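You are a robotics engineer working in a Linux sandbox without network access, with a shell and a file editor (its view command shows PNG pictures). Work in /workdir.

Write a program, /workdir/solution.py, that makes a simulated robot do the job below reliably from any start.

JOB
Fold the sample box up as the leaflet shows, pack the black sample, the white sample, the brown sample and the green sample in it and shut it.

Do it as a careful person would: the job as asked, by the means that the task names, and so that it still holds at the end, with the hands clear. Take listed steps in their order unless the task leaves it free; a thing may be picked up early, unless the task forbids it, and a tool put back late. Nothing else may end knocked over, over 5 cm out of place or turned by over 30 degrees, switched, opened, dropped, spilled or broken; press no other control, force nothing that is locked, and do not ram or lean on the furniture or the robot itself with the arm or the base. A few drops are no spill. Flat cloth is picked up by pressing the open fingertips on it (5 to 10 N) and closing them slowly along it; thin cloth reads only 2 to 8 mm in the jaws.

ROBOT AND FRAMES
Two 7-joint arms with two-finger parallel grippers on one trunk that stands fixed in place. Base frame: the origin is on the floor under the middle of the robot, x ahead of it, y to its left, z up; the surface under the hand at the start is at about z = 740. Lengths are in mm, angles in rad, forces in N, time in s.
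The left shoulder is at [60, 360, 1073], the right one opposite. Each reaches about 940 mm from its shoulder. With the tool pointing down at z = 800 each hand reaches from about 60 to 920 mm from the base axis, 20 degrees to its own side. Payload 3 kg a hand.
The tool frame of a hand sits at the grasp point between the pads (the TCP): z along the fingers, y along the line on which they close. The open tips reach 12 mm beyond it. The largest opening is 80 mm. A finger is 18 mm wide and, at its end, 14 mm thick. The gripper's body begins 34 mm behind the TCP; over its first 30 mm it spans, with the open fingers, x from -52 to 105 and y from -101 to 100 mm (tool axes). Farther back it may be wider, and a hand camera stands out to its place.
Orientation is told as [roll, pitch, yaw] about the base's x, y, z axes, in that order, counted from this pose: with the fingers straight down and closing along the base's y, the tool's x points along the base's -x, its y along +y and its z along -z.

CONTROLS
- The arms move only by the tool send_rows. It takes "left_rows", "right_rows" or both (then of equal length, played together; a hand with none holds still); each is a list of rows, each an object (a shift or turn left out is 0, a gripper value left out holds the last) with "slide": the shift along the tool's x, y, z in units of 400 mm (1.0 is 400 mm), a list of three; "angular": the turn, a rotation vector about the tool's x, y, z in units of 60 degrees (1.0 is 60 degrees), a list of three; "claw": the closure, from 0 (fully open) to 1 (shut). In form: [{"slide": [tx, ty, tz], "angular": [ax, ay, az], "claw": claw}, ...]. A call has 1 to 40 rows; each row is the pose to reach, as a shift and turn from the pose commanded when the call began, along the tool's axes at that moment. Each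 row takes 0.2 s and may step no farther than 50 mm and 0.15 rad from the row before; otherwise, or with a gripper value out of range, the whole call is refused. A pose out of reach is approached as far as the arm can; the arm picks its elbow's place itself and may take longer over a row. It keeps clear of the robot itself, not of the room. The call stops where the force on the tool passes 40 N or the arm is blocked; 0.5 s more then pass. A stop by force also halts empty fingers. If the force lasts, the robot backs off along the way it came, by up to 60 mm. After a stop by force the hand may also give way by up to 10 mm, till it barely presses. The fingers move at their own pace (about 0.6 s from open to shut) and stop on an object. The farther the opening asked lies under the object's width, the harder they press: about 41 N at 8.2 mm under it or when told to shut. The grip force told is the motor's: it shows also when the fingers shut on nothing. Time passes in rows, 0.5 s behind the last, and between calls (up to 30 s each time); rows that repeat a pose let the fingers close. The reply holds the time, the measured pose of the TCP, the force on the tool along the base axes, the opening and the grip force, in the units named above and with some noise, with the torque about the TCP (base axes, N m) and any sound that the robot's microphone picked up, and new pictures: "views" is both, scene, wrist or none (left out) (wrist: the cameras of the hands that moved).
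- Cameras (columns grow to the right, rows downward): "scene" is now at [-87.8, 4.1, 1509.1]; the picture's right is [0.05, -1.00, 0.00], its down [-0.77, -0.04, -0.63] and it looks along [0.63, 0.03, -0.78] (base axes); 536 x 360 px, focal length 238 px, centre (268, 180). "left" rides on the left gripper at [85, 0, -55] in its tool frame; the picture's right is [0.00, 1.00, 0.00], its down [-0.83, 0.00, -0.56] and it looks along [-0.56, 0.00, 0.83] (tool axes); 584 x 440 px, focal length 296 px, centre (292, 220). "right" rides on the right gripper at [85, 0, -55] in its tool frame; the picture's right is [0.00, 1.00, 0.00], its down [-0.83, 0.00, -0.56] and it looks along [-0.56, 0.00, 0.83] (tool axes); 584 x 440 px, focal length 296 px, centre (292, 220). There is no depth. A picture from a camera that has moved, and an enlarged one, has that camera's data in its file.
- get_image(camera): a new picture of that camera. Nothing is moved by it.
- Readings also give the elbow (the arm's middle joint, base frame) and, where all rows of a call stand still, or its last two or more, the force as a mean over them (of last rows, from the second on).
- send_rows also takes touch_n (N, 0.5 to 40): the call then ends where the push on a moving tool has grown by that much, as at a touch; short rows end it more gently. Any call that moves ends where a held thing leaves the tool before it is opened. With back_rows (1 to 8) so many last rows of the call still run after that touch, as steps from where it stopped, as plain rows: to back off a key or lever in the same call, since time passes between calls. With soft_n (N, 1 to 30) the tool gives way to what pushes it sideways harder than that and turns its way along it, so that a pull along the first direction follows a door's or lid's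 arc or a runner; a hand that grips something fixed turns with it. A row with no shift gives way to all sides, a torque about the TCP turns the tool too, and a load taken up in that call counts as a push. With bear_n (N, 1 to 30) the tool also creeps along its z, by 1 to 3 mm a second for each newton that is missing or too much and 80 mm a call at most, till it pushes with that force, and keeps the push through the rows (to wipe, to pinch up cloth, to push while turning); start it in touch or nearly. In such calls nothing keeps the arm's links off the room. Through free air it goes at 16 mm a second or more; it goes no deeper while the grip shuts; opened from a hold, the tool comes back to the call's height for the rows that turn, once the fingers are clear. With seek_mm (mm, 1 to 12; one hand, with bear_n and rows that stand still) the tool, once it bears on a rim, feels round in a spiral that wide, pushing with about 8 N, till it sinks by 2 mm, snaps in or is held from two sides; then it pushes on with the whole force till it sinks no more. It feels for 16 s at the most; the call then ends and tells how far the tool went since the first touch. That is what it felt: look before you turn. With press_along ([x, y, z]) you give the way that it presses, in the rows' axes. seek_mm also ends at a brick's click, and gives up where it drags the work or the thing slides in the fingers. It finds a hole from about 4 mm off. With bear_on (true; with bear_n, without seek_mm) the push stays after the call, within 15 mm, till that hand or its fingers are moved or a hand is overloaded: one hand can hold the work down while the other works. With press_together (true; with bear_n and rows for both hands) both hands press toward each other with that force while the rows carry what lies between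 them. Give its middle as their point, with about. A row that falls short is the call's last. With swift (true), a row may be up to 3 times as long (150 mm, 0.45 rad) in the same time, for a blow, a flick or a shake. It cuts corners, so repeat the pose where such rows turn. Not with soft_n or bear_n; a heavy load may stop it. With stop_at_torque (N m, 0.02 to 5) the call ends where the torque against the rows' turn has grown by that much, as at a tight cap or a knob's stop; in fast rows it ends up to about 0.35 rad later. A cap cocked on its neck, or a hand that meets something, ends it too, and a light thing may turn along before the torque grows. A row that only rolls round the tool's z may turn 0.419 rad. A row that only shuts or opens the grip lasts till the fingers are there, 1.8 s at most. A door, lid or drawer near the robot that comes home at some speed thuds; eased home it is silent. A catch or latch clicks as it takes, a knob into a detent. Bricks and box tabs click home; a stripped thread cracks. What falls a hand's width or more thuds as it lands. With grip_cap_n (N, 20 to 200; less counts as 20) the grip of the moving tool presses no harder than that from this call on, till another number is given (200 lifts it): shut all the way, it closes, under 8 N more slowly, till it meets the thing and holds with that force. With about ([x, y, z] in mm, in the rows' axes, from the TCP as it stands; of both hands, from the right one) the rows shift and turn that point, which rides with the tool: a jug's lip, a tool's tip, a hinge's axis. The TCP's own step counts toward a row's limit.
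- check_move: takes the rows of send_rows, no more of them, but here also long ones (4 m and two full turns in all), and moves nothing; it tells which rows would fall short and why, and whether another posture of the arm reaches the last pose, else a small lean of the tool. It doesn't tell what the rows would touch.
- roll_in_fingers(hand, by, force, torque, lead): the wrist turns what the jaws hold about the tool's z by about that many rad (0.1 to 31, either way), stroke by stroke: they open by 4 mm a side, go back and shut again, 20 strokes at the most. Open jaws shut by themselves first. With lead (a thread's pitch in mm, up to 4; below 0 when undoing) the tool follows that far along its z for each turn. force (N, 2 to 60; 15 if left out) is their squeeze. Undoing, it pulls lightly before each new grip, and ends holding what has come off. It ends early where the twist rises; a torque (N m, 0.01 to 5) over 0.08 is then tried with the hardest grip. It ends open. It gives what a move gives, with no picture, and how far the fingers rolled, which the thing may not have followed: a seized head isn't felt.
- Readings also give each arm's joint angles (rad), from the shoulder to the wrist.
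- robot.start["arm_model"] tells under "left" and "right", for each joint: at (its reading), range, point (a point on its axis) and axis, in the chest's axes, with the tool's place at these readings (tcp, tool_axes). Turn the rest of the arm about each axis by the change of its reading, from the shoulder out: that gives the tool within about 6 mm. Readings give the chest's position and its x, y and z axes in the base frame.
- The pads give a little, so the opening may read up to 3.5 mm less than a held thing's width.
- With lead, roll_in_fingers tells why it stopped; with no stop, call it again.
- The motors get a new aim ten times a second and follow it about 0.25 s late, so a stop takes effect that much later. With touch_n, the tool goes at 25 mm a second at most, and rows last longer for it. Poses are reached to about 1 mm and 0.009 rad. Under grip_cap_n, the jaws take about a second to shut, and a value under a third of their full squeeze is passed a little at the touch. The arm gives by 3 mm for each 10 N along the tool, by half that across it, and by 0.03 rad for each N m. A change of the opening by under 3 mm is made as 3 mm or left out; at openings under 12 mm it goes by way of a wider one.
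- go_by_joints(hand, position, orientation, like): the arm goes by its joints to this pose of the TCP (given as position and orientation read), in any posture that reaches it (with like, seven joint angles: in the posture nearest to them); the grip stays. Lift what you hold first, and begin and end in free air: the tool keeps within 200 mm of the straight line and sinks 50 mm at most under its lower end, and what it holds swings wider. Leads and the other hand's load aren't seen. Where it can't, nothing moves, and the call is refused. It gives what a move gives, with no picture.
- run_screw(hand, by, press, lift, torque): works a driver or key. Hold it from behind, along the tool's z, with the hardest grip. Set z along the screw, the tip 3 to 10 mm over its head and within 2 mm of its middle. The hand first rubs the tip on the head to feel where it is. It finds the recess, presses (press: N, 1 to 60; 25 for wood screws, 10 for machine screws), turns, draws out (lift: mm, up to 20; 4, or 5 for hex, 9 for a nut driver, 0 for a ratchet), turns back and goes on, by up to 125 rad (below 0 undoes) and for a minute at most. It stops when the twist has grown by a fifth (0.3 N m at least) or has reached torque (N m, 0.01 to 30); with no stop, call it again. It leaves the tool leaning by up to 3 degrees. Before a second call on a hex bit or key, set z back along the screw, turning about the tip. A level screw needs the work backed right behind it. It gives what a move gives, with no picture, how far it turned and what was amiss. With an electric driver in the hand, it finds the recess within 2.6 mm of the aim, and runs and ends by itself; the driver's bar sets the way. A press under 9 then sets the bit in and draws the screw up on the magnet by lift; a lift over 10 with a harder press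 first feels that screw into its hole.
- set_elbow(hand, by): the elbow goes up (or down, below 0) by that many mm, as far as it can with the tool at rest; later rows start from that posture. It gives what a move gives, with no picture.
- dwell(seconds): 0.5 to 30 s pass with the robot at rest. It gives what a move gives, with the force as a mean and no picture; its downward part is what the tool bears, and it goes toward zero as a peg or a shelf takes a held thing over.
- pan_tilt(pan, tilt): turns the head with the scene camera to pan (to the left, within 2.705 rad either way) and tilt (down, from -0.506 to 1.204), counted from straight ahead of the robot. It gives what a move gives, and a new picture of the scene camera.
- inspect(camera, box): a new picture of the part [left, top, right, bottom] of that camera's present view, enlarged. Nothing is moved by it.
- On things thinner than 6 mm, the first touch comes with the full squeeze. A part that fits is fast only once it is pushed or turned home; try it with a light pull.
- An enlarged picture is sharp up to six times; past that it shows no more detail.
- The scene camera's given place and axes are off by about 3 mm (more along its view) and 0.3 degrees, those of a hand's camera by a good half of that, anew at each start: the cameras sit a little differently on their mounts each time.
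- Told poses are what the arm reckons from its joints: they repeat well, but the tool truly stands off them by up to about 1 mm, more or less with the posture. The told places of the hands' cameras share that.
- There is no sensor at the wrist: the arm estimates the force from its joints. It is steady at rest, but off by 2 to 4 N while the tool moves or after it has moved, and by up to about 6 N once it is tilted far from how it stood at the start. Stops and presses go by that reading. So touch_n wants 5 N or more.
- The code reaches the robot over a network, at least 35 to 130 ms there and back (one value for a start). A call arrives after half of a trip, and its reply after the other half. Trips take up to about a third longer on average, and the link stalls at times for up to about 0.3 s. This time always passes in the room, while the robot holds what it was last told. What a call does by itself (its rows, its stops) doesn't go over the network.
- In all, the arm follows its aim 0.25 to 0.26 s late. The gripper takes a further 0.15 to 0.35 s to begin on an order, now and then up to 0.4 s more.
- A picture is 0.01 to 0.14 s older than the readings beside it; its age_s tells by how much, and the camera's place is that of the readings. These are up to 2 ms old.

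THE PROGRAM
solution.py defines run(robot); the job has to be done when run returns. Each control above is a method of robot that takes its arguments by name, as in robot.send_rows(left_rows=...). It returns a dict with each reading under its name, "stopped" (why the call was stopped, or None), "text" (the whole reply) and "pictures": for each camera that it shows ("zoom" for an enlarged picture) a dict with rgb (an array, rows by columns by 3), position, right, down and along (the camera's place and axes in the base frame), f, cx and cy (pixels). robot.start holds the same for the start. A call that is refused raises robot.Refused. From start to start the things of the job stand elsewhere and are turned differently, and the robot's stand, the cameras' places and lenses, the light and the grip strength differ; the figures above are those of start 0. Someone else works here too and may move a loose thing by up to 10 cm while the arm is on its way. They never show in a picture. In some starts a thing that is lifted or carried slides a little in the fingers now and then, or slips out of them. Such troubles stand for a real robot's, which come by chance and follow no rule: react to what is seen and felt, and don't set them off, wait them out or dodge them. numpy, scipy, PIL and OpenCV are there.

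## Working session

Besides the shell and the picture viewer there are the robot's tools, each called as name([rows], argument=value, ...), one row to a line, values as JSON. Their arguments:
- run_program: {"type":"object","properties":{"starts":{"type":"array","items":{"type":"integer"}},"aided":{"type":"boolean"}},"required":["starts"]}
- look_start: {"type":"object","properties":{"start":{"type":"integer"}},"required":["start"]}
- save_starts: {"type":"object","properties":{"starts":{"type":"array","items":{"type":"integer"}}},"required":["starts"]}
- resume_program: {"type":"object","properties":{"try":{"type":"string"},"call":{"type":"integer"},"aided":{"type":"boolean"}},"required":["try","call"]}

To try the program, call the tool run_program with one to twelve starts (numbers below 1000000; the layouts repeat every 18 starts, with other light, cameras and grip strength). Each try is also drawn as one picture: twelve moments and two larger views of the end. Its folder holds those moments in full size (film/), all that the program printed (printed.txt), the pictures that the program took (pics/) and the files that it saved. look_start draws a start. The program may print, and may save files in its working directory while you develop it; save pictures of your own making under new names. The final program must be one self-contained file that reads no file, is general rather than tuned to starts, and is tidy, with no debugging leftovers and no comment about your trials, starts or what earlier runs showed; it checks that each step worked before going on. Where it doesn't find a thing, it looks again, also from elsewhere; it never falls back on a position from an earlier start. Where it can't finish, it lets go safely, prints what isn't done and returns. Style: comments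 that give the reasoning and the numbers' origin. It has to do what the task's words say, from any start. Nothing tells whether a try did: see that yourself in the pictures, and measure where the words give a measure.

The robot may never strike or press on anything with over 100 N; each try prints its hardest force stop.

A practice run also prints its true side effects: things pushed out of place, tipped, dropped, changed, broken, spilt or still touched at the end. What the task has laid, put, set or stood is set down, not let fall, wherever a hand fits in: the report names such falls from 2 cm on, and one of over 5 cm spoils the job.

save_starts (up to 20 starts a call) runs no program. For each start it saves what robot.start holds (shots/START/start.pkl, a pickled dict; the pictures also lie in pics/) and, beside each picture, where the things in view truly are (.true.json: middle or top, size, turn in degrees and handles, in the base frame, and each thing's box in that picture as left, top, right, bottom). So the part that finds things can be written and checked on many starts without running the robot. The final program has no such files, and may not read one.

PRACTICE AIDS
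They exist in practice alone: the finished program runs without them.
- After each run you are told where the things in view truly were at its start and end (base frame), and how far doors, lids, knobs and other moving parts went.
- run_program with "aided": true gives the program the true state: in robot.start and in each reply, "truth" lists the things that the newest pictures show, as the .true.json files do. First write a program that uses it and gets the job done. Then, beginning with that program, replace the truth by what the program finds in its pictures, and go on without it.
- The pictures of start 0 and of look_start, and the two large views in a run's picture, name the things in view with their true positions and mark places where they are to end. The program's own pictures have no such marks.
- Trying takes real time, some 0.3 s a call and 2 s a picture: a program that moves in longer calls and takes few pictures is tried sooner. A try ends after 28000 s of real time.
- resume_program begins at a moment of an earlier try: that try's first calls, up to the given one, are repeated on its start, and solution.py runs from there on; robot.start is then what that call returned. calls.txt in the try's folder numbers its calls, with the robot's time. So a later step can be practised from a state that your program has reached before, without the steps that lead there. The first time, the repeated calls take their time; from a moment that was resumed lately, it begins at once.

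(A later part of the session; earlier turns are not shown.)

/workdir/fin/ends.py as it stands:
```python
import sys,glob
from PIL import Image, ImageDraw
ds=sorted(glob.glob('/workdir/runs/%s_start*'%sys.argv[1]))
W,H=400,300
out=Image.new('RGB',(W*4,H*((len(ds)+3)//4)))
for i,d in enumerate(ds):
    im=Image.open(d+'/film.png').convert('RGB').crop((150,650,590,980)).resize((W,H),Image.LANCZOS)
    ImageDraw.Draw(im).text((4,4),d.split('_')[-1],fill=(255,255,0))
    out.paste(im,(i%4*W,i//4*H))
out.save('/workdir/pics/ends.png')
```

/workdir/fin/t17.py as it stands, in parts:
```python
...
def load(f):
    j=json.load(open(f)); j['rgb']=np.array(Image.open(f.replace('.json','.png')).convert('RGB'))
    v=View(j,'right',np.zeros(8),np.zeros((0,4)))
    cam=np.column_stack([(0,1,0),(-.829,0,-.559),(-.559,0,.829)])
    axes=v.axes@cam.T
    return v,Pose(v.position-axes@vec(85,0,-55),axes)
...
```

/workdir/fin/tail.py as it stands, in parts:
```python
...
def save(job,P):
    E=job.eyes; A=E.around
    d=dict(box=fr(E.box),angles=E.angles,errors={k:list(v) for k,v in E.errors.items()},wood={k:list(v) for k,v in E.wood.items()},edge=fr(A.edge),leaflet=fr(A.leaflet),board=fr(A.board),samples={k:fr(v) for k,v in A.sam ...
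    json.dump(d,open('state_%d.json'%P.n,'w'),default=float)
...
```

run_program(starts=[122,123,124,125,126,127,128,129,130,136,138,133])

```text
start 122: the program ran to its end; ended at 904 s after 503 calls; force stops 0; side effects: none; picture: runs/112_start122/film.png
truly, at the start (base frame, mm): sample box middle [504.0, 33.0, 741.0], turned -96.0 degrees; sample middle [448.0, -221.0, 762.0], turned -91.0 degrees; sample box inside top [505.0, 33.0, 743.0], turned -96.0 degrees; sample middle [526.0, -227.0, 762.0], turned -98.0 degrees; sample middle [604.0, -233.0, 762.0], turned -96.0 degrees; sample middle [681.0, -239.0, 762.0], turned -89.0 degrees; sample box left side middle [516.0, 156.0, 741.0], turned to 0.0 degrees (shut 90.0, open 0.0); sample box left back ear middle [618.0, 145.0, 741.0], turned to 0.0 degrees (shut 90.0, open 0.0); sample board middle [565.0, -230.0, 746.0], turned -94.0 degrees; sample box back wall middle [606.0, 23.0, 741.0], turned to -0.0 degrees (shut 90.0, open 0.0); sample box left front ear middle [411.0, 166.0, 741.0], turned to 0.0 degrees (shut 90.0, open 0.0); sample box front wall middle [401.0, 44.0, 741.0], turned to -0.0 degrees (shut 90.0, open 0.0); sample box wall top middle [376.0, 46.0, 741.0], turned to -0.0 degrees (shut 90.0, open 0.0); sample box left lid wing middle [718.0, 126.0, 741.0], turned to 0.0 degrees (shut 90.0, open 0.0); sample box lid middle [704.0, 13.0, 741.0], turned to 0.0 degrees (shut 90.0, open 0.0); sample box inner wall middle [352.0, 49.0, 741.0], turned to -0.0 degrees (shut 90.0, open 0.0)
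truly, at the end (base frame, mm): sample box inside top [437.0, 75.0, 743.0], turned -86.0 degrees; sample board middle [565.0, -230.0, 746.0], turned -94.0 degrees; sample box left side middle [428.0, 176.0, 763.0], turned to 89.7 degrees (shut 90.0, open 0.0); sample box left lid wing middle [431.0, 173.0, 765.0], turned to 87.5 degrees (shut 90.0, open 0.0); sample box left back ear middle [508.0, 157.0, 763.0], turned to 90.0 degrees (shut 90.0, open 0.0)
truly, parts that move: sample box left side turns from 90 (shut) to 0 (open) degrees: 0 at the start, 0 to 141.2 on the way, 89.7 at the end; sample box left back ear turns from 90 (shut) to 0 (open) degrees: 0 at the start, -14.4 to 150.3 on the way, 90 at the end; sample box back wall turns from 90 (shut) to 0 (open) degrees: -0 at the start, -0.9 to 90.6 on the way, 90.6 at the end; sample box left front ear turns from 90 (shut) to 0 (open) degrees: 0 at the start, -14.4 to 150.1 on the way, 89.5 at the end; sample box front wall turns from 90 (shut) to 0 (open) degrees: -0 at the start, -0 to 90.7 on the way, 89.4 at the end; sample box wall top turns from 90 (shut) to 0 (open) degrees: -0 at the start, -0 to 98.4 on the way, 80 at the end; sample box left lid wing turns from 90 (shut) to 0 (open) degrees: 0 at the start, 0 to 99.8 on the way, 87.5 at the end; sample box lid turns from 90 (shut) to 0 (open) degrees: 0 at the start, 0 to 92 on the way, 92 at the end

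start 123: the program ran to its end; ended at 797 s after 479 calls; force stops 0; side effects: none; picture: runs/112_start123/film.png
truly, at the start (base frame, mm): sample box middle [459.0, 91.0, 741.0], turned -112.0 degrees; sample middle [587.0, -217.0, 762.0], turned 87.0 degrees; sample box inside top [460.0, 90.0, 743.0], turned -112.0 degrees; sample middle [510.0, -209.0, 762.0], turned 80.0 degrees; sample middle [432.0, -200.0, 762.0], turned 82.0 degrees; sample middle [354.0, -192.0, 762.0], turned 89.0 degrees; sample board middle [471.0, -205.0, 746.0], turned 84.0 degrees; sample box left back ear middle [599.0, 168.0, 741.0], turned to 0.0 degrees (shut 90.0, open 0.0); sample box left lid wing middle [690.0, 121.0, 741.0], turned to 0.0 degrees (shut 90.0, open 0.0); sample box back wall middle [555.0, 53.0, 741.0], turned to -0.0 degrees (shut 90.0, open 0.0); sample box left side middle [504.0, 205.0, 741.0], turned to 0.0 degrees (shut 90.0, open 0.0); sample box lid middle [646.0, 17.0, 741.0], turned to 0.0 degrees (shut 90.0, open 0.0); sample box right back ear middle [509.0, -61.0, 741.0], turned to 0.0 degrees (shut 90.0, open 0.0); sample box right lid wing middle [607.0, -89.0, 741.0], turned to 0.0 degrees (shut 90.0, open 0.0); sample box lid flap middle [733.0, -17.0, 741.0], turned to 0.0 degrees (shut 90.0, open 0.0); sample box right side middle [414.0, -24.0, 741.0], turned to 0.0 degrees (shut 90.0, open 0.0)
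truly, at the end (base frame, mm): sample box middle [455.0, 23.0, 741.0], turned -79.0 degrees; sample box inside top [457.0, 24.0, 743.0], turned -79.0 degrees; box leaflet middle [752.0, 468.0, 873.0], turned -74.0 degrees; sample board middle [471.0, -205.0, 746.0], turned 84.0 degrees
truly, parts that move: sample box left back ear turns from 90 (shut) to 0 (open) degrees: 0 at the start, -19.3 to 152.1 on the way, 90 at the end; sample box left lid wing turns from 90 (shut) to 0 (open) degrees: 0 at the start, 0 to 102.1 on the way, 87.4 at the end; sample box back wall turns from 90 (shut) to 0 (open) degrees: -0 at the start, -0.9 to 90.6 on the way, 90.6 at the end; sample box left side turns from 90 (shut) to 0 (open) degrees: 0 at the start, 0 to 142.9 on the way, 89.3 at the end; sample box lid turns from 90 (shut) to 0 (open) degrees: 0 at the start, 0 to 91.6 on the way, 91.6 at the end; sample box right back ear turns from 90 (shut) to 0 (open) degrees: 0 at the start, -15.9 to 150.9 on the way, 90.1 at the end; sample box right lid wing turns from 90 (shut) to 0 (open) degrees: 0 at the start, 0 to 99.8 on the way, 86.5 at the end; sample box lid flap turns from 90 (shut) to 0 (open) degrees: 0 at the start, 0 to 166.6 on the way, 100 at the end

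start 124: the program ran to its end; ended at 832 s after 474 calls; force stops 0; side effects: none; picture: runs/112_start124/film.png
truly, at the start (base frame, mm): sample box middle [426.0, 20.0, 741.0], turned -92.0 degrees; sample middle [435.0, -222.0, 762.0], turned -98.0 degrees; sample box inside top [428.0, 20.0, 743.0], turned -92.0 degrees; sample middle [512.0, -236.0, 762.0], turned -105.0 degrees; sample middle [589.0, -250.0, 762.0], turned -103.0 degrees; sample middle [665.0, -265.0, 762.0], turned -96.0 degrees; sample box lid flap middle [721.0, 11.0, 741.0], turned to 0.0 degrees (shut 90.0, open 0.0); sample box lid middle [627.0, 14.0, 741.0], turned to 0.0 degrees (shut 90.0, open 0.0); sample box left lid wing middle [634.0, 127.0, 741.0], turned to 0.0 degrees (shut 90.0, open 0.0); sample box right lid wing middle [626.0, -100.0, 741.0], turned to 0.0 degrees (shut 90.0, open 0.0); sample box back wall middle [529.0, 17.0, 741.0], turned to -0.0 degrees (shut 90.0, open 0.0); sample box left back ear middle [532.0, 140.0, 741.0], turned to 0.0 degrees (shut 90.0, open 0.0); sample box right back ear middle [525.0, -106.0, 741.0], turned to 0.0 degrees (shut 90.0, open 0.0); sample board middle [550.0, -243.0, 746.0], turned -101.0 degrees; sample box left side middle [430.0, 143.0, 741.0], turned to 0.0 degrees (shut 90.0, open 0.0); sample box right side middle [422.0, -103.0, 741.0], turned to 0.0 degrees (shut 90.0, open 0.0)
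truly, at the end (base frame, mm): sample box inside top [408.0, -13.0, 743.0], turned -84.0 degrees; box leaflet middle [741.0, 409.0, 873.0], turned -82.0 degrees; sample board middle [550.0, -243.0, 746.0], turned -101.0 degrees; drop cloth middle [779.0, -539.0, 765.0], its own corners [[858.0, -636.0, 747.0], [811.0, -542.0, 741.0], [860.0, -462.0, 780.0], [696.0, -536.0, 743.0]], 16% lying open
truly, parts that move: sample box lid flap turns from 90 (shut) to 0 (open) degrees: 0 at the start, 0 to 167 on the way, 100.2 at the end; sample box lid turns from 90 (shut) to 0 (open) degrees: 0 at the start, 0 to 92.1 on the way, 92.1 at the end; sample box left lid wing turns from 90 (shut) to 0 (open) degrees: 0 at the start, -0.1 to 103.2 on the way, 87.5 at the end; sample box right lid wing turns from 90 (shut) to 0 (open) degrees: 0 at the start, 0 to 101.4 on the way, 86.5 at the end; sample box back wall turns from 90 (shut) to 0 (open) degrees: -0 at the start, -1 to 90.6 on the way, 90.6 at the end; sample box left back ear turns from 90 (shut) to 0 (open) degrees: 0 at the start, -21.5 to 152.8 on the way, 90.1 at the end; sample box right back ear turns from 90 (shut) to 0 (open) degrees: 0 at the start, -20.8 to 150.4 on the way, 90.1 at the end; sample box left side turns from 90 (shut) to 0 (open) degrees: 0 at the start, 0 to 143.6 on the way, 89.8 at the end
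Trouble with the brown sample: stopped in row 3 (right hand): the held thing left the tool; the commanded pose is now the measured one

start 125: the program ran to its end; ended at 829 s after 466 calls; force stops 0; side effects: none; picture: runs/112_start125/film.png
truly, at the start (base frame, mm): sample box middle [443.0, 109.0, 741.0], turned -98.0 degrees; sample middle [751.0, -165.0, 762.0], turned 78.0 degrees; sample box inside top [445.0, 109.0, 743.0], turned -98.0 degrees; sample middle [676.0, -145.0, 762.0], turned 71.0 degrees; sample middle [600.0, -125.0, 762.0], turned 73.0 degrees; sample middle [525.0, -105.0, 762.0], turned 80.0 degrees; sample box left back ear middle [563.0, 216.0, 741.0], turned to 0.0 degrees (shut 90.0, open 0.0); sample box left side middle [462.0, 231.0, 741.0], turned to 0.0 degrees (shut 90.0, open 0.0); sample box left lid wing middle [662.0, 191.0, 741.0], turned to 0.0 degrees (shut 90.0, open 0.0); sample box back wall middle [545.0, 94.0, 741.0], turned to -0.0 degrees (shut 90.0, open 0.0); sample box lid middle [642.0, 80.0, 741.0], turned to 0.0 degrees (shut 90.0, open 0.0); sample box left front ear middle [357.0, 247.0, 741.0], turned to 0.0 degrees (shut 90.0, open 0.0); sample board middle [638.0, -135.0, 746.0], turned 75.0 degrees; box leaflet middle [724.0, 499.0, 873.0], turned -87.0 degrees; sample box lid flap middle [735.0, 66.0, 741.0], turned to 0.0 degrees (shut 90.0, open 0.0); sample box right back ear middle [527.0, -27.0, 741.0], turned to 0.0 degrees (shut 90.0, open 0.0)
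truly, at the end (base frame, mm): sample box middle [435.0, 43.0, 741.0], turned -97.0 degrees; sample box inside top [437.0, 42.0, 743.0], turned -97.0 degrees; box leaflet middle [724.0, 499.0, 873.0], turned -87.0 degrees
truly, parts that move: sample box left back ear turns from 90 (shut) to 0 (open) degrees: 0 at the start, -23 to 149.7 on the way, 90.1 at the end; sample box left side turns from 90 (shut) to 0 (open) degrees: 0 at the start, 0 to 144.2 on the way, 89.8 at the end; sample box left lid wing turns from 90 (shut) to 0 (open) degrees: 0 at the start, 0 to 98.2 on the way, 87.5 at the end; sample box back wall turns from 90 (shut) to 0 (open) degrees: -0 at the start, -1 to 90.6 on the way, 90.6 at the end; sample box lid turns from 90 (shut) to 0 (open) degrees: 0 at the start, 0 to 92.1 on the way, 92.1 at the end; sample box left front ear turns from 90 (shut) to 0 (open) degrees: 0 at the start, -23 to 146.5 on the way, 89.5 at the end; sample box lid flap turns from 90 (shut) to 0 (open) degrees: 0 at the start, 0 to 167.7 on the way, 100.7 at the end; sample box right back ear turns from 90 (shut) to 0 (open) degrees: 0 at the start, -18.8 to 149.9 on the way, 90.1 at the end

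start 126: the program ran to its end; ended at 980 s after 586 calls; force stops 0; side effects: none; picture: runs/112_start126/film.png
truly, at the start (base frame, mm): sample box middle [507.0, 115.0, 741.0], turned 32.0 degrees; sample middle [674.0, -132.0, 762.0], turned 96.0 degrees; sample box inside top [506.0, 116.0, 743.0], turned 32.0 degrees; sample middle [596.0, -136.0, 762.0], turned 89.0 degrees; sample middle [518.0, -140.0, 762.0], turned 91.0 degrees; sample middle [440.0, -144.0, 762.0], turned 98.0 degrees; sample board middle [557.0, -138.0, 746.0], turned 93.0 degrees; sample box right back ear middle [557.0, 267.0, 741.0], turned to 0.0 degrees (shut 90.0, open 0.0); sample box right side middle [611.0, 180.0, 741.0], turned to 0.0 degrees (shut 90.0, open 0.0); sample box left front ear middle [458.0, -40.0, 741.0], turned to 0.0 degrees (shut 90.0, open 0.0); sample box back wall middle [452.0, 202.0, 741.0], turned to -0.0 degrees (shut 90.0, open 0.0); sample box inner wall middle [587.0, -15.0, 741.0], turned to -0.0 degrees (shut 90.0, open 0.0); sample box right lid wing middle [495.0, 348.0, 741.0], turned to 0.0 degrees (shut 90.0, open 0.0); sample box wall top middle [574.0, 6.0, 741.0], turned to -0.0 degrees (shut 90.0, open 0.0); sample box lid middle [400.0, 286.0, 741.0], turned to -0.0 degrees (shut 90.0, open 0.0); sample box right front ear middle [667.0, 90.0, 741.0], turned to -0.0 degrees (shut 90.0, open 0.0)
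truly, at the end (base frame, mm): sample box inside top [451.0, 40.0, 743.0], turned -90.0 degrees
truly, parts that move: sample box right back ear turns from 90 (shut) to 0 (open) degrees: 0 at the start, -13.9 to 148.8 on the way, 90 at the end; sample box right side turns from 90 (shut) to 0 (open) degrees: 0 at the start, 0 to 141 on the way, 88.6 at the end; sample box left front ear turns from 90 (shut) to 0 (open) degrees: 0 at the start, -6.7 to 143.6 on the way, 89.6 at the end; sample box back wall turns from 90 (shut) to 0 (open) degrees: -0 at the start, -1 to 90.6 on the way, 90.6 at the end; sample box inner wall turns from 90 (shut) to 0 (open) degrees: -0 at the start, -0 to 109.2 on the way, 99.7 at the end; sample box right lid wing turns from 90 (shut) to 0 (open) degrees: 0 at the start, 0 to 98.4 on the way, 86.5 at the end; sample box wall top turns from 90 (shut) to 0 (open) degrees: -0 at the start, -0 to 97.5 on the way, 79.1 at the end; sample box lid turns from 90 (shut) to 0 (open) degrees: -0 at the start, -0 to 92 on the way, 92 at the end
Trouble with the front wall: a hand cannot reach its place
Trouble with the brown sample: it is not to be seen
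Trouble with the brown sample: it is not to be seen
Trouble with the brown sample: it is not to be seen

start 127: the program ran to its end; ended at 772 s after 443 calls; force stops 0; side effects: none; picture: runs/112_start127/film.png
truly, at the start (base frame, mm): sample box middle [475.0, 21.0, 741.0], turned -78.0 degrees; sample middle [615.0, -318.0, 762.0], turned 73.0 degrees; sample box inside top [477.0, 21.0, 743.0], turned -78.0 degrees; sample middle [541.0, -292.0, 762.0], turned 66.0 degrees; sample middle [468.0, -265.0, 762.0], turned 68.0 degrees; sample middle [395.0, -239.0, 762.0], turned 75.0 degrees; sample board middle [505.0, -279.0, 746.0], turned 70.0 degrees; sample box back wall middle [576.0, 43.0, 741.0], turned to -0.0 degrees (shut 90.0, open 0.0); sample box left side middle [449.0, 142.0, 741.0], turned to 0.0 degrees (shut 90.0, open 0.0); sample box front wall middle [374.0, 0.0, 741.0], turned to -0.0 degrees (shut 90.0, open 0.0); sample box left back ear middle [550.0, 163.0, 741.0], turned to 0.0 degrees (shut 90.0, open 0.0); sample box right side middle [501.0, -99.0, 741.0], turned to 0.0 degrees (shut 90.0, open 0.0); sample box wall top middle [350.0, -6.0, 741.0], turned to -0.0 degrees (shut 90.0, open 0.0); sample box left front ear middle [346.0, 119.0, 741.0], turned to -0.0 degrees (shut 90.0, open 0.0); sample box inner wall middle [326.0, -11.0, 741.0], turned to 0.0 degrees (shut 90.0, open 0.0); sample box right back ear middle [601.0, -78.0, 741.0], turned to 0.0 degrees (shut 90.0, open 0.0)
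truly, at the end (base frame, mm): sample box inside top [417.0, -18.0, 743.0], turned -83.0 degrees; sample board middle [505.0, -279.0, 746.0], turned 70.0 degrees; box leaflet middle [765.0, 418.0, 873.0], turned -90.0 degrees
truly, parts that move: sample box back wall turns from 90 (shut) to 0 (open) degrees: -0 at the start, -0.9 to 90.6 on the way, 90.6 at the end; sample box left side turns from 90 (shut) to 0 (open) degrees: 0 at the start, 0 to 144.1 on the way, 90 at the end; sample box front wall turns from 90 (shut) to 0 (open) degrees: -0 at the start, -0 to 90.6 on the way, 89.5 at the end; sample box left back ear turns from 90 (shut) to 0 (open) degrees: 0 at the start, -22.8 to 149.2 on the way, 90.1 at the end; sample box right side turns from 90 (shut) to 0 (open) degrees: 0 at the start, 0 to 144 on the way, 88.6 at the end; sample box wall top turns from 90 (shut) to 0 (open) degrees: -0 at the start, -0 to 97.6 on the way, 78.3 at the end; sample box left front ear turns from 90 (shut) to 0 (open) degrees: -0 at the start, -22.8 to 148.3 on the way, 89.6 at the end; sample box inner wall turns from 90 (shut) to 0 (open) degrees: 0 at the start, 0 to 110.5 on the way, 100.5 at the end

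start 128: the program ran to its end; ended at 811 s after 479 calls; force stops 0; side effects: none; picture: runs/112_start128/film.png
truly, at the start (base frame, mm): sample box middle [479.0, 182.0, 741.0], turned -101.0 degrees; sample middle [340.0, -150.0, 762.0], turned -81.0 degrees; sample box inside top [481.0, 181.0, 743.0], turned -101.0 degrees; sample middle [417.0, -143.0, 762.0], turned -88.0 degrees; sample middle [495.0, -135.0, 762.0], turned -86.0 degrees; sample middle [573.0, -128.0, 762.0], turned -79.0 degrees; sample box left back ear middle [604.0, 282.0, 741.0], turned to 0.0 degrees (shut 90.0, open 0.0); drop cloth middle [779.0, -389.0, 765.0], its own corners [[858.0, -486.0, 747.0], [811.0, -392.0, 741.0], [860.0, -312.0, 780.0], [696.0, -386.0, 743.0]], 16% lying open; sample box back wall middle [581.0, 161.0, 741.0], turned to -0.0 degrees (shut 90.0, open 0.0); sample box left lid wing middle [702.0, 253.0, 741.0], turned to 0.0 degrees (shut 90.0, open 0.0); sample box left side middle [503.0, 302.0, 741.0], turned to 0.0 degrees (shut 90.0, open 0.0); sample box lid middle [677.0, 142.0, 741.0], turned to 0.0 degrees (shut 90.0, open 0.0); sample board middle [456.0, -139.0, 746.0], turned -84.0 degrees; sample box lid flap middle [768.0, 124.0, 741.0], turned to 0.0 degrees (shut 90.0, open 0.0); sample box left front ear middle [400.0, 323.0, 741.0], turned to -0.0 degrees (shut 90.0, open 0.0); sample box right back ear middle [556.0, 41.0, 741.0], turned to 0.0 degrees (shut 90.0, open 0.0)
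truly, at the end (base frame, mm): sample box inside top [445.0, 40.0, 743.0], turned -81.0 degrees; box leaflet middle [755.0, 552.0, 873.0], turned -109.0 degrees; drop cloth middle [779.0, -389.0, 765.0], its own corners [[858.0, -486.0, 747.0], [811.0, -392.0, 741.0], [860.0, -312.0, 780.0], [696.0, -386.0, 743.0]], 16% lying open
truly, parts that move: sample box left back ear turns from 90 (shut) to 0 (open) degrees: 0 at the start, -22.5 to 151.7 on the way, 90 at the end; sample box back wall turns from 90 (shut) to 0 (open) degrees: -0 at the start, -0.9 to 90.6 on the way, 90.6 at the end; sample box left lid wing turns from 90 (shut) to 0 (open) degrees: 0 at the start, 0 to 99.4 on the way, 87.4 at the end; sample box left side turns from 90 (shut) to 0 (open) degrees: 0 at the start, 0 to 144 on the way, 89.3 at the end; sample box lid turns from 90 (shut) to 0 (open) degrees: 0 at the start, 0 to 92 on the way, 92 at the end; sample box lid flap turns from 90 (shut) to 0 (open) degrees: 0 at the start, 0 to 166.6 on the way, 100 at the end; sample box left front ear turns from 90 (shut) to 0 (open) degrees: -0 at the start, -22.5 to 150.7 on the way, 89.5 at the end; sample box right back ear turns from 90 (shut) to 0 (open) degrees: 0 at the start, -18.8 to 147.9 on the way, 90.1 at the end

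start 129: the program ran to its end; ended at 844 s after 483 calls; force stops 0; side effects: none; picture: runs/112_start129/film.png
truly, at the start (base frame, mm): sample box middle [504.0, 85.0, 741.0], turned -96.0 degrees; sample middle [681.0, -192.0, 762.0], turned 82.0 degrees; sample box inside top [505.0, 85.0, 743.0], turned -96.0 degrees; sample middle [605.0, -178.0, 762.0], turned 75.0 degrees; sample middle [528.0, -163.0, 762.0], turned 77.0 degrees; sample middle [452.0, -148.0, 762.0], turned 84.0 degrees; sample board middle [567.0, -170.0, 746.0], turned 79.0 degrees; sample box left back ear middle [618.0, 197.0, 741.0], turned to 0.0 degrees (shut 90.0, open 0.0); sample box left side middle [516.0, 208.0, 741.0], turned to 0.0 degrees (shut 90.0, open 0.0); sample box left lid wing middle [718.0, 178.0, 741.0], turned to 0.0 degrees (shut 90.0, open 0.0); sample box back wall middle [606.0, 75.0, 741.0], turned to -0.0 degrees (shut 90.0, open 0.0); sample box lid middle [704.0, 65.0, 741.0], turned to 0.0 degrees (shut 90.0, open 0.0); sample box right side middle [492.0, -38.0, 741.0], turned to 0.0 degrees (shut 90.0, open 0.0); sample box right back ear middle [594.0, -47.0, 741.0], turned to 0.0 degrees (shut 90.0, open 0.0); sample box left front ear middle [411.0, 218.0, 741.0], turned to -0.0 degrees (shut 90.0, open 0.0); sample box right front ear middle [387.0, -27.0, 741.0], turned to -0.0 degrees (shut 90.0, open 0.0)
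truly, at the end (base frame, mm): sample box inside top [458.0, 19.0, 743.0], turned -77.0 degrees; box leaflet middle [728.0, 483.0, 873.0], turned -81.0 degrees
truly, parts that move: sample box left back ear turns from 90 (shut) to 0 (open) degrees: 0 at the start, -14 to 144.9 on the way, 90 at the end; sample box left side turns from 90 (shut) to 0 (open) degrees: 0 at the start, 0 to 141.1 on the way, 89.4 at the end; sample box left lid wing turns from 90 (shut) to 0 (open) degrees: 0 at the start, 0 to 100.9 on the way, 87.4 at the end; sample box back wall turns from 90 (shut) to 0 (open) degrees: -0 at the start, -0.9 to 90.6 on the way, 90.6 at the end; sample box lid turns from 90 (shut) to 0 (open) degrees: 0 at the start, 0 to 92.1 on the way, 92.1 at the end; sample box right side turns from 90 (shut) to 0 (open) degrees: 0 at the start, 0 to 142.9 on the way, 88.7 at the end; sample box right back ear turns from 90 (shut) to 0 (open) degrees: 0 at the start, -19.4 to 151.4 on the way, 90.1 at the end; sample box left front ear turns from 90 (shut) to 0 (open) degrees: -0 at the start, -14 to 145.8 on the way, 89.5 at the end
Trouble with the front wall: a hand cannot reach its place

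start 130: the program ran to its end; ended at 834 s after 471 calls; force stops 0; side effects: none; picture: runs/112_start130/film.png
truly, at the start (base frame, mm): sample box middle [528.0, 37.0, 741.0], turned -85.0 degrees; sample middle [778.0, -335.0, 762.0], turned 60.0 degrees; sample box inside top [530.0, 37.0, 743.0], turned -85.0 degrees; sample middle [712.0, -292.0, 762.0], turned 53.0 degrees; sample middle [647.0, -250.0, 762.0], turned 55.0 degrees; sample middle [581.0, -207.0, 762.0], turned 62.0 degrees; sample box front wall middle [425.0, 27.0, 741.0], turned to -0.0 degrees (shut 90.0, open 0.0); sample box wall top middle [401.0, 24.0, 741.0], turned to -0.0 degrees (shut 90.0, open 0.0); sample box inner wall middle [376.0, 22.0, 741.0], turned to 0.0 degrees (shut 90.0, open 0.0); sample box left side middle [516.0, 159.0, 741.0], turned to 0.0 degrees (shut 90.0, open 0.0); sample box left front ear middle [412.0, 149.0, 741.0], turned to -0.0 degrees (shut 90.0, open 0.0); sample box right side middle [540.0, -86.0, 741.0], turned to 0.0 degrees (shut 90.0, open 0.0); sample box right front ear middle [435.0, -96.0, 741.0], turned to -0.0 degrees (shut 90.0, open 0.0); sample box back wall middle [631.0, 46.0, 741.0], turned to -0.0 degrees (shut 90.0, open 0.0); sample board middle [679.0, -271.0, 746.0], turned 57.0 degrees; sample box left back ear middle [619.0, 169.0, 741.0], turned to 0.0 degrees (shut 90.0, open 0.0)
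truly, at the end (base frame, mm): sample box inside top [452.0, -54.0, 743.0], turned -75.0 degrees; box leaflet middle [726.0, 421.0, 873.0], turned -86.0 degrees; sample board middle [679.0, -271.0, 746.0], turned 57.0 degrees; sample box right side middle [476.0, -152.0, 763.0], turned to 89.4 degrees (shut 90.0, open 0.0)
truly, parts that move: sample box front wall turns from 90 (shut) to 0 (open) degrees: -0 at the start, -0 to 91 on the way, 89.4 at the end; sample box wall top turns from 90 (shut) to 0 (open) degrees: -0 at the start, -0 to 98.6 on the way, 81 at the end; sample box inner wall turns from 90 (shut) to 0 (open) degrees: 0 at the start, 0 to 108.8 on the way, 97.9 at the end; sample box left side turns from 90 (shut) to 0 (open) degrees: 0 at the start, 0 to 143.8 on the way, 89.7 at the end; sample box left front ear turns from 90 (shut) to 0 (open) degrees: -0 at the start, -21.9 to 151.8 on the way, 89.5 at the end; sample box right side turns from 90 (shut) to 0 (open) degrees: 0 at the start, 0 to 143.4 on the way, 89.4 at the end; sample box right front ear turns from 90 (shut) to 0 (open) degrees: -0 at the start, -20.9 to 151.3 on the way, 89.5 at the end; sample box back wall turns from 90 (shut) to 0 (open) degrees: -0 at the start, -1.5 to 90.6 on the way, 90.6 at the end

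start 136: the program ran to its end; ended at 828 s after 467 calls; force stops 0; side effects: none; picture: runs/112_start136/film.png
truly, at the start (base frame, mm): sample box middle [567.0, 161.0, 741.0], turned -87.0 degrees; sample middle [600.0, -70.0, 762.0], turned -96.0 degrees; sample box inside top [569.0, 161.0, 743.0], turned -87.0 degrees; sample middle [678.0, -82.0, 762.0], turned -103.0 degrees; sample middle [755.0, -94.0, 762.0], turned -101.0 degrees; sample middle [832.0, -106.0, 762.0], turned -94.0 degrees; sample box left side middle [561.0, 284.0, 741.0], turned to 0.0 degrees (shut 90.0, open 0.0); sample box front wall middle [464.0, 156.0, 741.0], turned to -0.0 degrees (shut 90.0, open 0.0); sample box left front ear middle [456.0, 279.0, 741.0], turned to -0.0 degrees (shut 90.0, open 0.0); sample box wall top middle [439.0, 155.0, 741.0], turned to -0.0 degrees (shut 90.0, open 0.0); sample box inner wall middle [415.0, 154.0, 741.0], turned to 0.0 degrees (shut 90.0, open 0.0); sample box back wall middle [670.0, 166.0, 741.0], turned to -0.0 degrees (shut 90.0, open 0.0); sample box left back ear middle [664.0, 288.0, 741.0], turned to 0.0 degrees (shut 90.0, open 0.0); sample box right side middle [573.0, 38.0, 741.0], turned to 0.0 degrees (shut 90.0, open 0.0); sample box right front ear middle [468.0, 33.0, 741.0], turned to -0.0 degrees (shut 90.0, open 0.0); sample box right back ear middle [676.0, 43.0, 741.0], turned to 0.0 degrees (shut 90.0, open 0.0)
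truly, at the end (base frame, mm): sample box inside top [451.0, 160.0, 743.0], turned -93.0 degrees; sample box left side middle [456.0, 261.0, 763.0], turned to 90.0 degrees (shut 90.0, open 0.0); sample box left lid wing middle [458.0, 257.0, 765.0], turned to 87.5 degrees (shut 90.0, open 0.0); sample box left front ear middle [376.0, 238.0, 763.0], turned to 89.6 degrees (shut 90.0, open 0.0); sample box left back ear middle [532.0, 232.0, 763.0], turned to 90.0 degrees (shut 90.0, open 0.0); box leaflet middle [801.0, 545.0, 873.0], turned -78.0 degrees; sample box wall top middle [371.0, 164.0, 785.0], turned to 79.8 degrees (shut 90.0, open 0.0); sample box inner wall middle [375.0, 164.0, 765.0], turned to 99.1 degrees (shut 90.0, open 0.0); sample box front wall middle [368.0, 164.0, 763.0], turned to 89.4 degrees (shut 90.0, open 0.0); sample box lid middle [454.0, 159.0, 781.0], turned to 91.7 degrees (shut 90.0, open 0.0); sample box lid flap middle [382.0, 164.0, 762.0], turned to 100.6 degrees (shut 90.0, open 0.0)
truly, parts that move: sample box left side turns from 90 (shut) to 0 (open) degrees: 0 at the start, 0 to 144.9 on the way, 90 at the end; sample box front wall turns from 90 (shut) to 0 (open) degrees: -0 at the start, -0 to 90.7 on the way, 89.4 at the end; sample box left front ear turns from 90 (shut) to 0 (open) degrees: -0 at the start, -25 to 147 on the way, 89.6 at the end; sample box wall top turns from 90 (shut) to 0 (open) degrees: -0 at the start, -0 to 98.4 on the way, 79.8 at the end; sample box inner wall turns from 90 (shut) to 0 (open) degrees: 0 at the start, 0 to 110.2 on the way, 99.1 at the end; sample box back wall turns from 90 (shut) to 0 (open) degrees: -0 at the start, -1 to 90.6 on the way, 90.6 at the end; sample box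 left back ear turns from 90 (shut) to 0 (open) degrees: 0 at the start, -24.9 to 150.7 on the way, 90 at the end; sample box right side turns from 90 (shut) to 0 (open) degrees: 0 at the start, 0 to 141 on the way, 88.6 at the end

start 138: the program ran to its end; ended at 919 s after 520 calls; force stops 0; side effects: none; picture: runs/112_start138/film.png
truly, at the start (base frame, mm): sample box middle [401.0, -12.0, 741.0], turned -84.0 degrees; sample middle [394.0, -269.0, 762.0], turned -78.0 degrees; sample box inside top [403.0, -11.0, 743.0], turned -84.0 degrees; sample middle [471.0, -257.0, 762.0], turned -85.0 degrees; sample middle [548.0, -245.0, 762.0], turned -83.0 degrees; sample middle [625.0, -233.0, 762.0], turned -76.0 degrees; sample box back wall middle [504.0, -1.0, 741.0], turned to -0.0 degrees (shut 90.0, open 0.0); sample box left back ear middle [491.0, 121.0, 741.0], turned to 0.0 degrees (shut 90.0, open 0.0); sample board middle [510.0, -251.0, 746.0], turned -81.0 degrees; sample box lid middle [601.0, 8.0, 741.0], turned to 0.0 degrees (shut 90.0, open 0.0); sample box left side middle [389.0, 111.0, 741.0], turned to 0.0 degrees (shut 90.0, open 0.0); sample box right back ear middle [515.0, -124.0, 741.0], turned to 0.0 degrees (shut 90.0, open 0.0); sample box left lid wing middle [593.0, 121.0, 741.0], turned to 0.0 degrees (shut 90.0, open 0.0); sample box right side middle [413.0, -134.0, 741.0], turned to 0.0 degrees (shut 90.0, open 0.0); sample box right lid wing middle [615.0, -104.0, 741.0], turned to 0.0 degrees (shut 90.0, open 0.0); sample box front wall middle [298.0, -22.0, 741.0], turned to -0.0 degrees (shut 90.0, open 0.0)
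truly, at the end (base frame, mm): sample box inside top [396.0, -47.0, 743.0], turned -84.0 degrees; sample board middle [510.0, -251.0, 746.0], turned -81.0 degrees; box leaflet middle [750.0, 383.0, 873.0], turned -95.0 degrees; drop cloth middle [779.0, -539.0, 765.0], its own corners [[858.0, -636.0, 747.0], [811.0, -542.0, 741.0], [860.0, -462.0, 780.0], [696.0, -536.0, 743.0]], 16% lying open; sample box right side middle [405.0, -148.0, 763.0], turned to 89.4 degrees (shut 90.0, open 0.0); sample box right lid wing middle [407.0, -144.0, 765.0], turned to 87.4 degrees (shut 90.0, open 0.0)
truly, parts that move: sample box back wall turns from 90 (shut) to 0 (open) degrees: -0 at the start, -1.4 to 90.6 on the way, 90.6 at the end; sample box left back ear turns from 90 (shut) to 0 (open) degrees: 0 at the start, -24.5 to 146.2 on the way, 90.1 at the end; sample box lid turns from 90 (shut) to 0 (open) degrees: 0 at the start, 0 to 91.9 on the way, 91.9 at the end; sample box left side turns from 90 (shut) to 0 (open) degrees: 0 at the start, 0 to 144.7 on the way, 90 at the end; sample box right back ear turns from 90 (shut) to 0 (open) degrees: 0 at the start, -21.7 to 155.2 on the way, 91.5 at the end; sample box left lid wing turns from 90 (shut) to 0 (open) degrees: 0 at the start, 0 to 100.5 on the way, 87.5 at the end; sample box right side turns from 90 (shut) to 0 (open) degrees: 0 at the start, 0 to 143.7 on the way, 89.4 at the end; sample box right lid wing turns from 90 (shut) to 0 (open) degrees: 0 at the start, 0 to 102.3 on the way, 87.4 at the end
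Trouble with the right side: a hand cannot reach its place
Trouble with the white sample: it has slid in the fingers

start 133: the program ran to its end; ended at 990 s after 560 calls; force stops 1, the hardest at 40 N; side effects: none; picture: runs/112_start133/film.png
truly, at the start (base frame, mm): sample box middle [602.0, 211.0, 741.0], turned -92.0 degrees; sample middle [648.0, -4.0, 762.0], turned 128.0 degrees; sample box inside top [604.0, 211.0, 743.0], turned -92.0 degrees; sample middle [584.0, -49.0, 762.0], turned 121.0 degrees; sample middle [520.0, -93.0, 762.0], turned 123.0 degrees; sample middle [456.0, -138.0, 762.0], turned 130.0 degrees; sample box left side middle [606.0, 334.0, 741.0], turned to 0.0 degrees (shut 90.0, open 0.0); sample box left front ear middle [501.0, 337.0, 741.0], turned to -0.0 degrees (shut 90.0, open 0.0); sample box front wall middle [499.0, 214.0, 741.0], turned to -0.0 degrees (shut 90.0, open 0.0); sample box wall top middle [474.0, 215.0, 741.0], turned to -0.0 degrees (shut 90.0, open 0.0); sample box left back ear middle [709.0, 330.0, 741.0], turned to 0.0 degrees (shut 90.0, open 0.0); sample box inner wall middle [450.0, 216.0, 741.0], turned to 0.0 degrees (shut 90.0, open 0.0); sample board middle [552.0, -71.0, 746.0], turned 125.0 degrees; sample box back wall middle [705.0, 207.0, 741.0], turned to -0.0 degrees (shut 90.0, open 0.0); sample box left lid wing middle [810.0, 318.0, 741.0], turned to 0.0 degrees (shut 90.0, open 0.0); sample box right side middle [598.0, 88.0, 741.0], turned to 0.0 degrees (shut 90.0, open 0.0)
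truly, at the end (base frame, mm): sample box inside top [511.0, 190.0, 743.0], turned -99.0 degrees; sample box left side middle [525.0, 291.0, 763.0], turned to 90.3 degrees (shut 90.0, open 0.0); sample box left lid wing middle [527.0, 287.0, 765.0], turned to 87.5 degrees (shut 90.0, open 0.0); sample box wall top middle [431.0, 203.0, 785.0], turned to 80.6 degrees (shut 90.0, open 0.0); sample box front wall middle [428.0, 204.0, 763.0], turned to 89.4 degrees (shut 90.0, open 0.0); sample box inner wall middle [435.0, 202.0, 765.0], turned to 98.3 degrees (shut 90.0, open 0.0); sample box lid flap middle [443.0, 201.0, 761.0], turned to 102.2 degrees (shut 90.0, open 0.0); sample box left back ear middle [598.0, 254.0, 763.0], turned to 90.0 degrees (shut 90.0, open 0.0); sample box lid middle [513.0, 190.0, 781.0], turned to 92.0 degrees (shut 90.0, open 0.0); box leaflet middle [812.0, 616.0, 873.0], turned -88.0 degrees
truly, parts that move: sample box left side turns from 90 (shut) to 0 (open) degrees: 0 at the start, 0 to 143.7 on the way, 90.3 at the end; sample box left front ear turns from 90 (shut) to 0 (open) degrees: -0 at the start, -21.7 to 141.7 on the way, 89.6 at the end; sample box front wall turns from 90 (shut) to 0 (open) degrees: -0 at the start, -0 to 90.7 on the way, 89.4 at the end; sample box wall top turns from 90 (shut) to 0 (open) degrees: -0 at the start, -0 to 98.8 on the way, 80.6 at the end; sample box left back ear turns from 90 (shut) to 0 (open) degrees: 0 at the start, -21.7 to 149.8 on the way, 90 at the end; sample box inner wall turns from 90 (shut) to 0 (open) degrees: 0 at the start, 0 to 109.9 on the way, 98.3 at the end; sample box back wall turns from 90 (shut) to 0 (open) degrees: -0 at the start, -1 to 90.6 on the way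, 90.6 at the end; sample box left lid wing turns from 90 (shut) to 0 (open) degrees: 0 at the start, 0 to 102.2 on the way, 87.5 at the end
Trouble with the right ears: stopped in row 7 (left hand): the force on the tool passed its limit at 40 N (the readings are from after the stop); the commanded pose is now the measured one
```

```bash
cd /workdir; python3 fin/ends.py 112; python3 - <<'E'
import glob,json,os
from PIL import Image, ImageDraw
fs=sorted(glob.glob('/workdir/runs/112_start126/pics/*_right.json'),key=lambda s:int(os.path.basename(s).split('_')[0]))
sel=[f for f in fs if 140<json.load(open(f))['position'][2]-740<170][-16:]
W=Image.new('RGB',(4*400,4*300))
for i,f in enumerate(sel):
    im=Image.open(f.replace('.json','.png')).convert('RGB').resize((400,300))
    ImageDraw.Draw(im).text((5,5),os.path.basename(f)+str(json.load(open(f))['position']),fill='yellow')
    W.paste(im,((i%4)*400,(i//4)*300))
W.save('/workdir/pics/m126.png')
E
```

```text
(no output)
```

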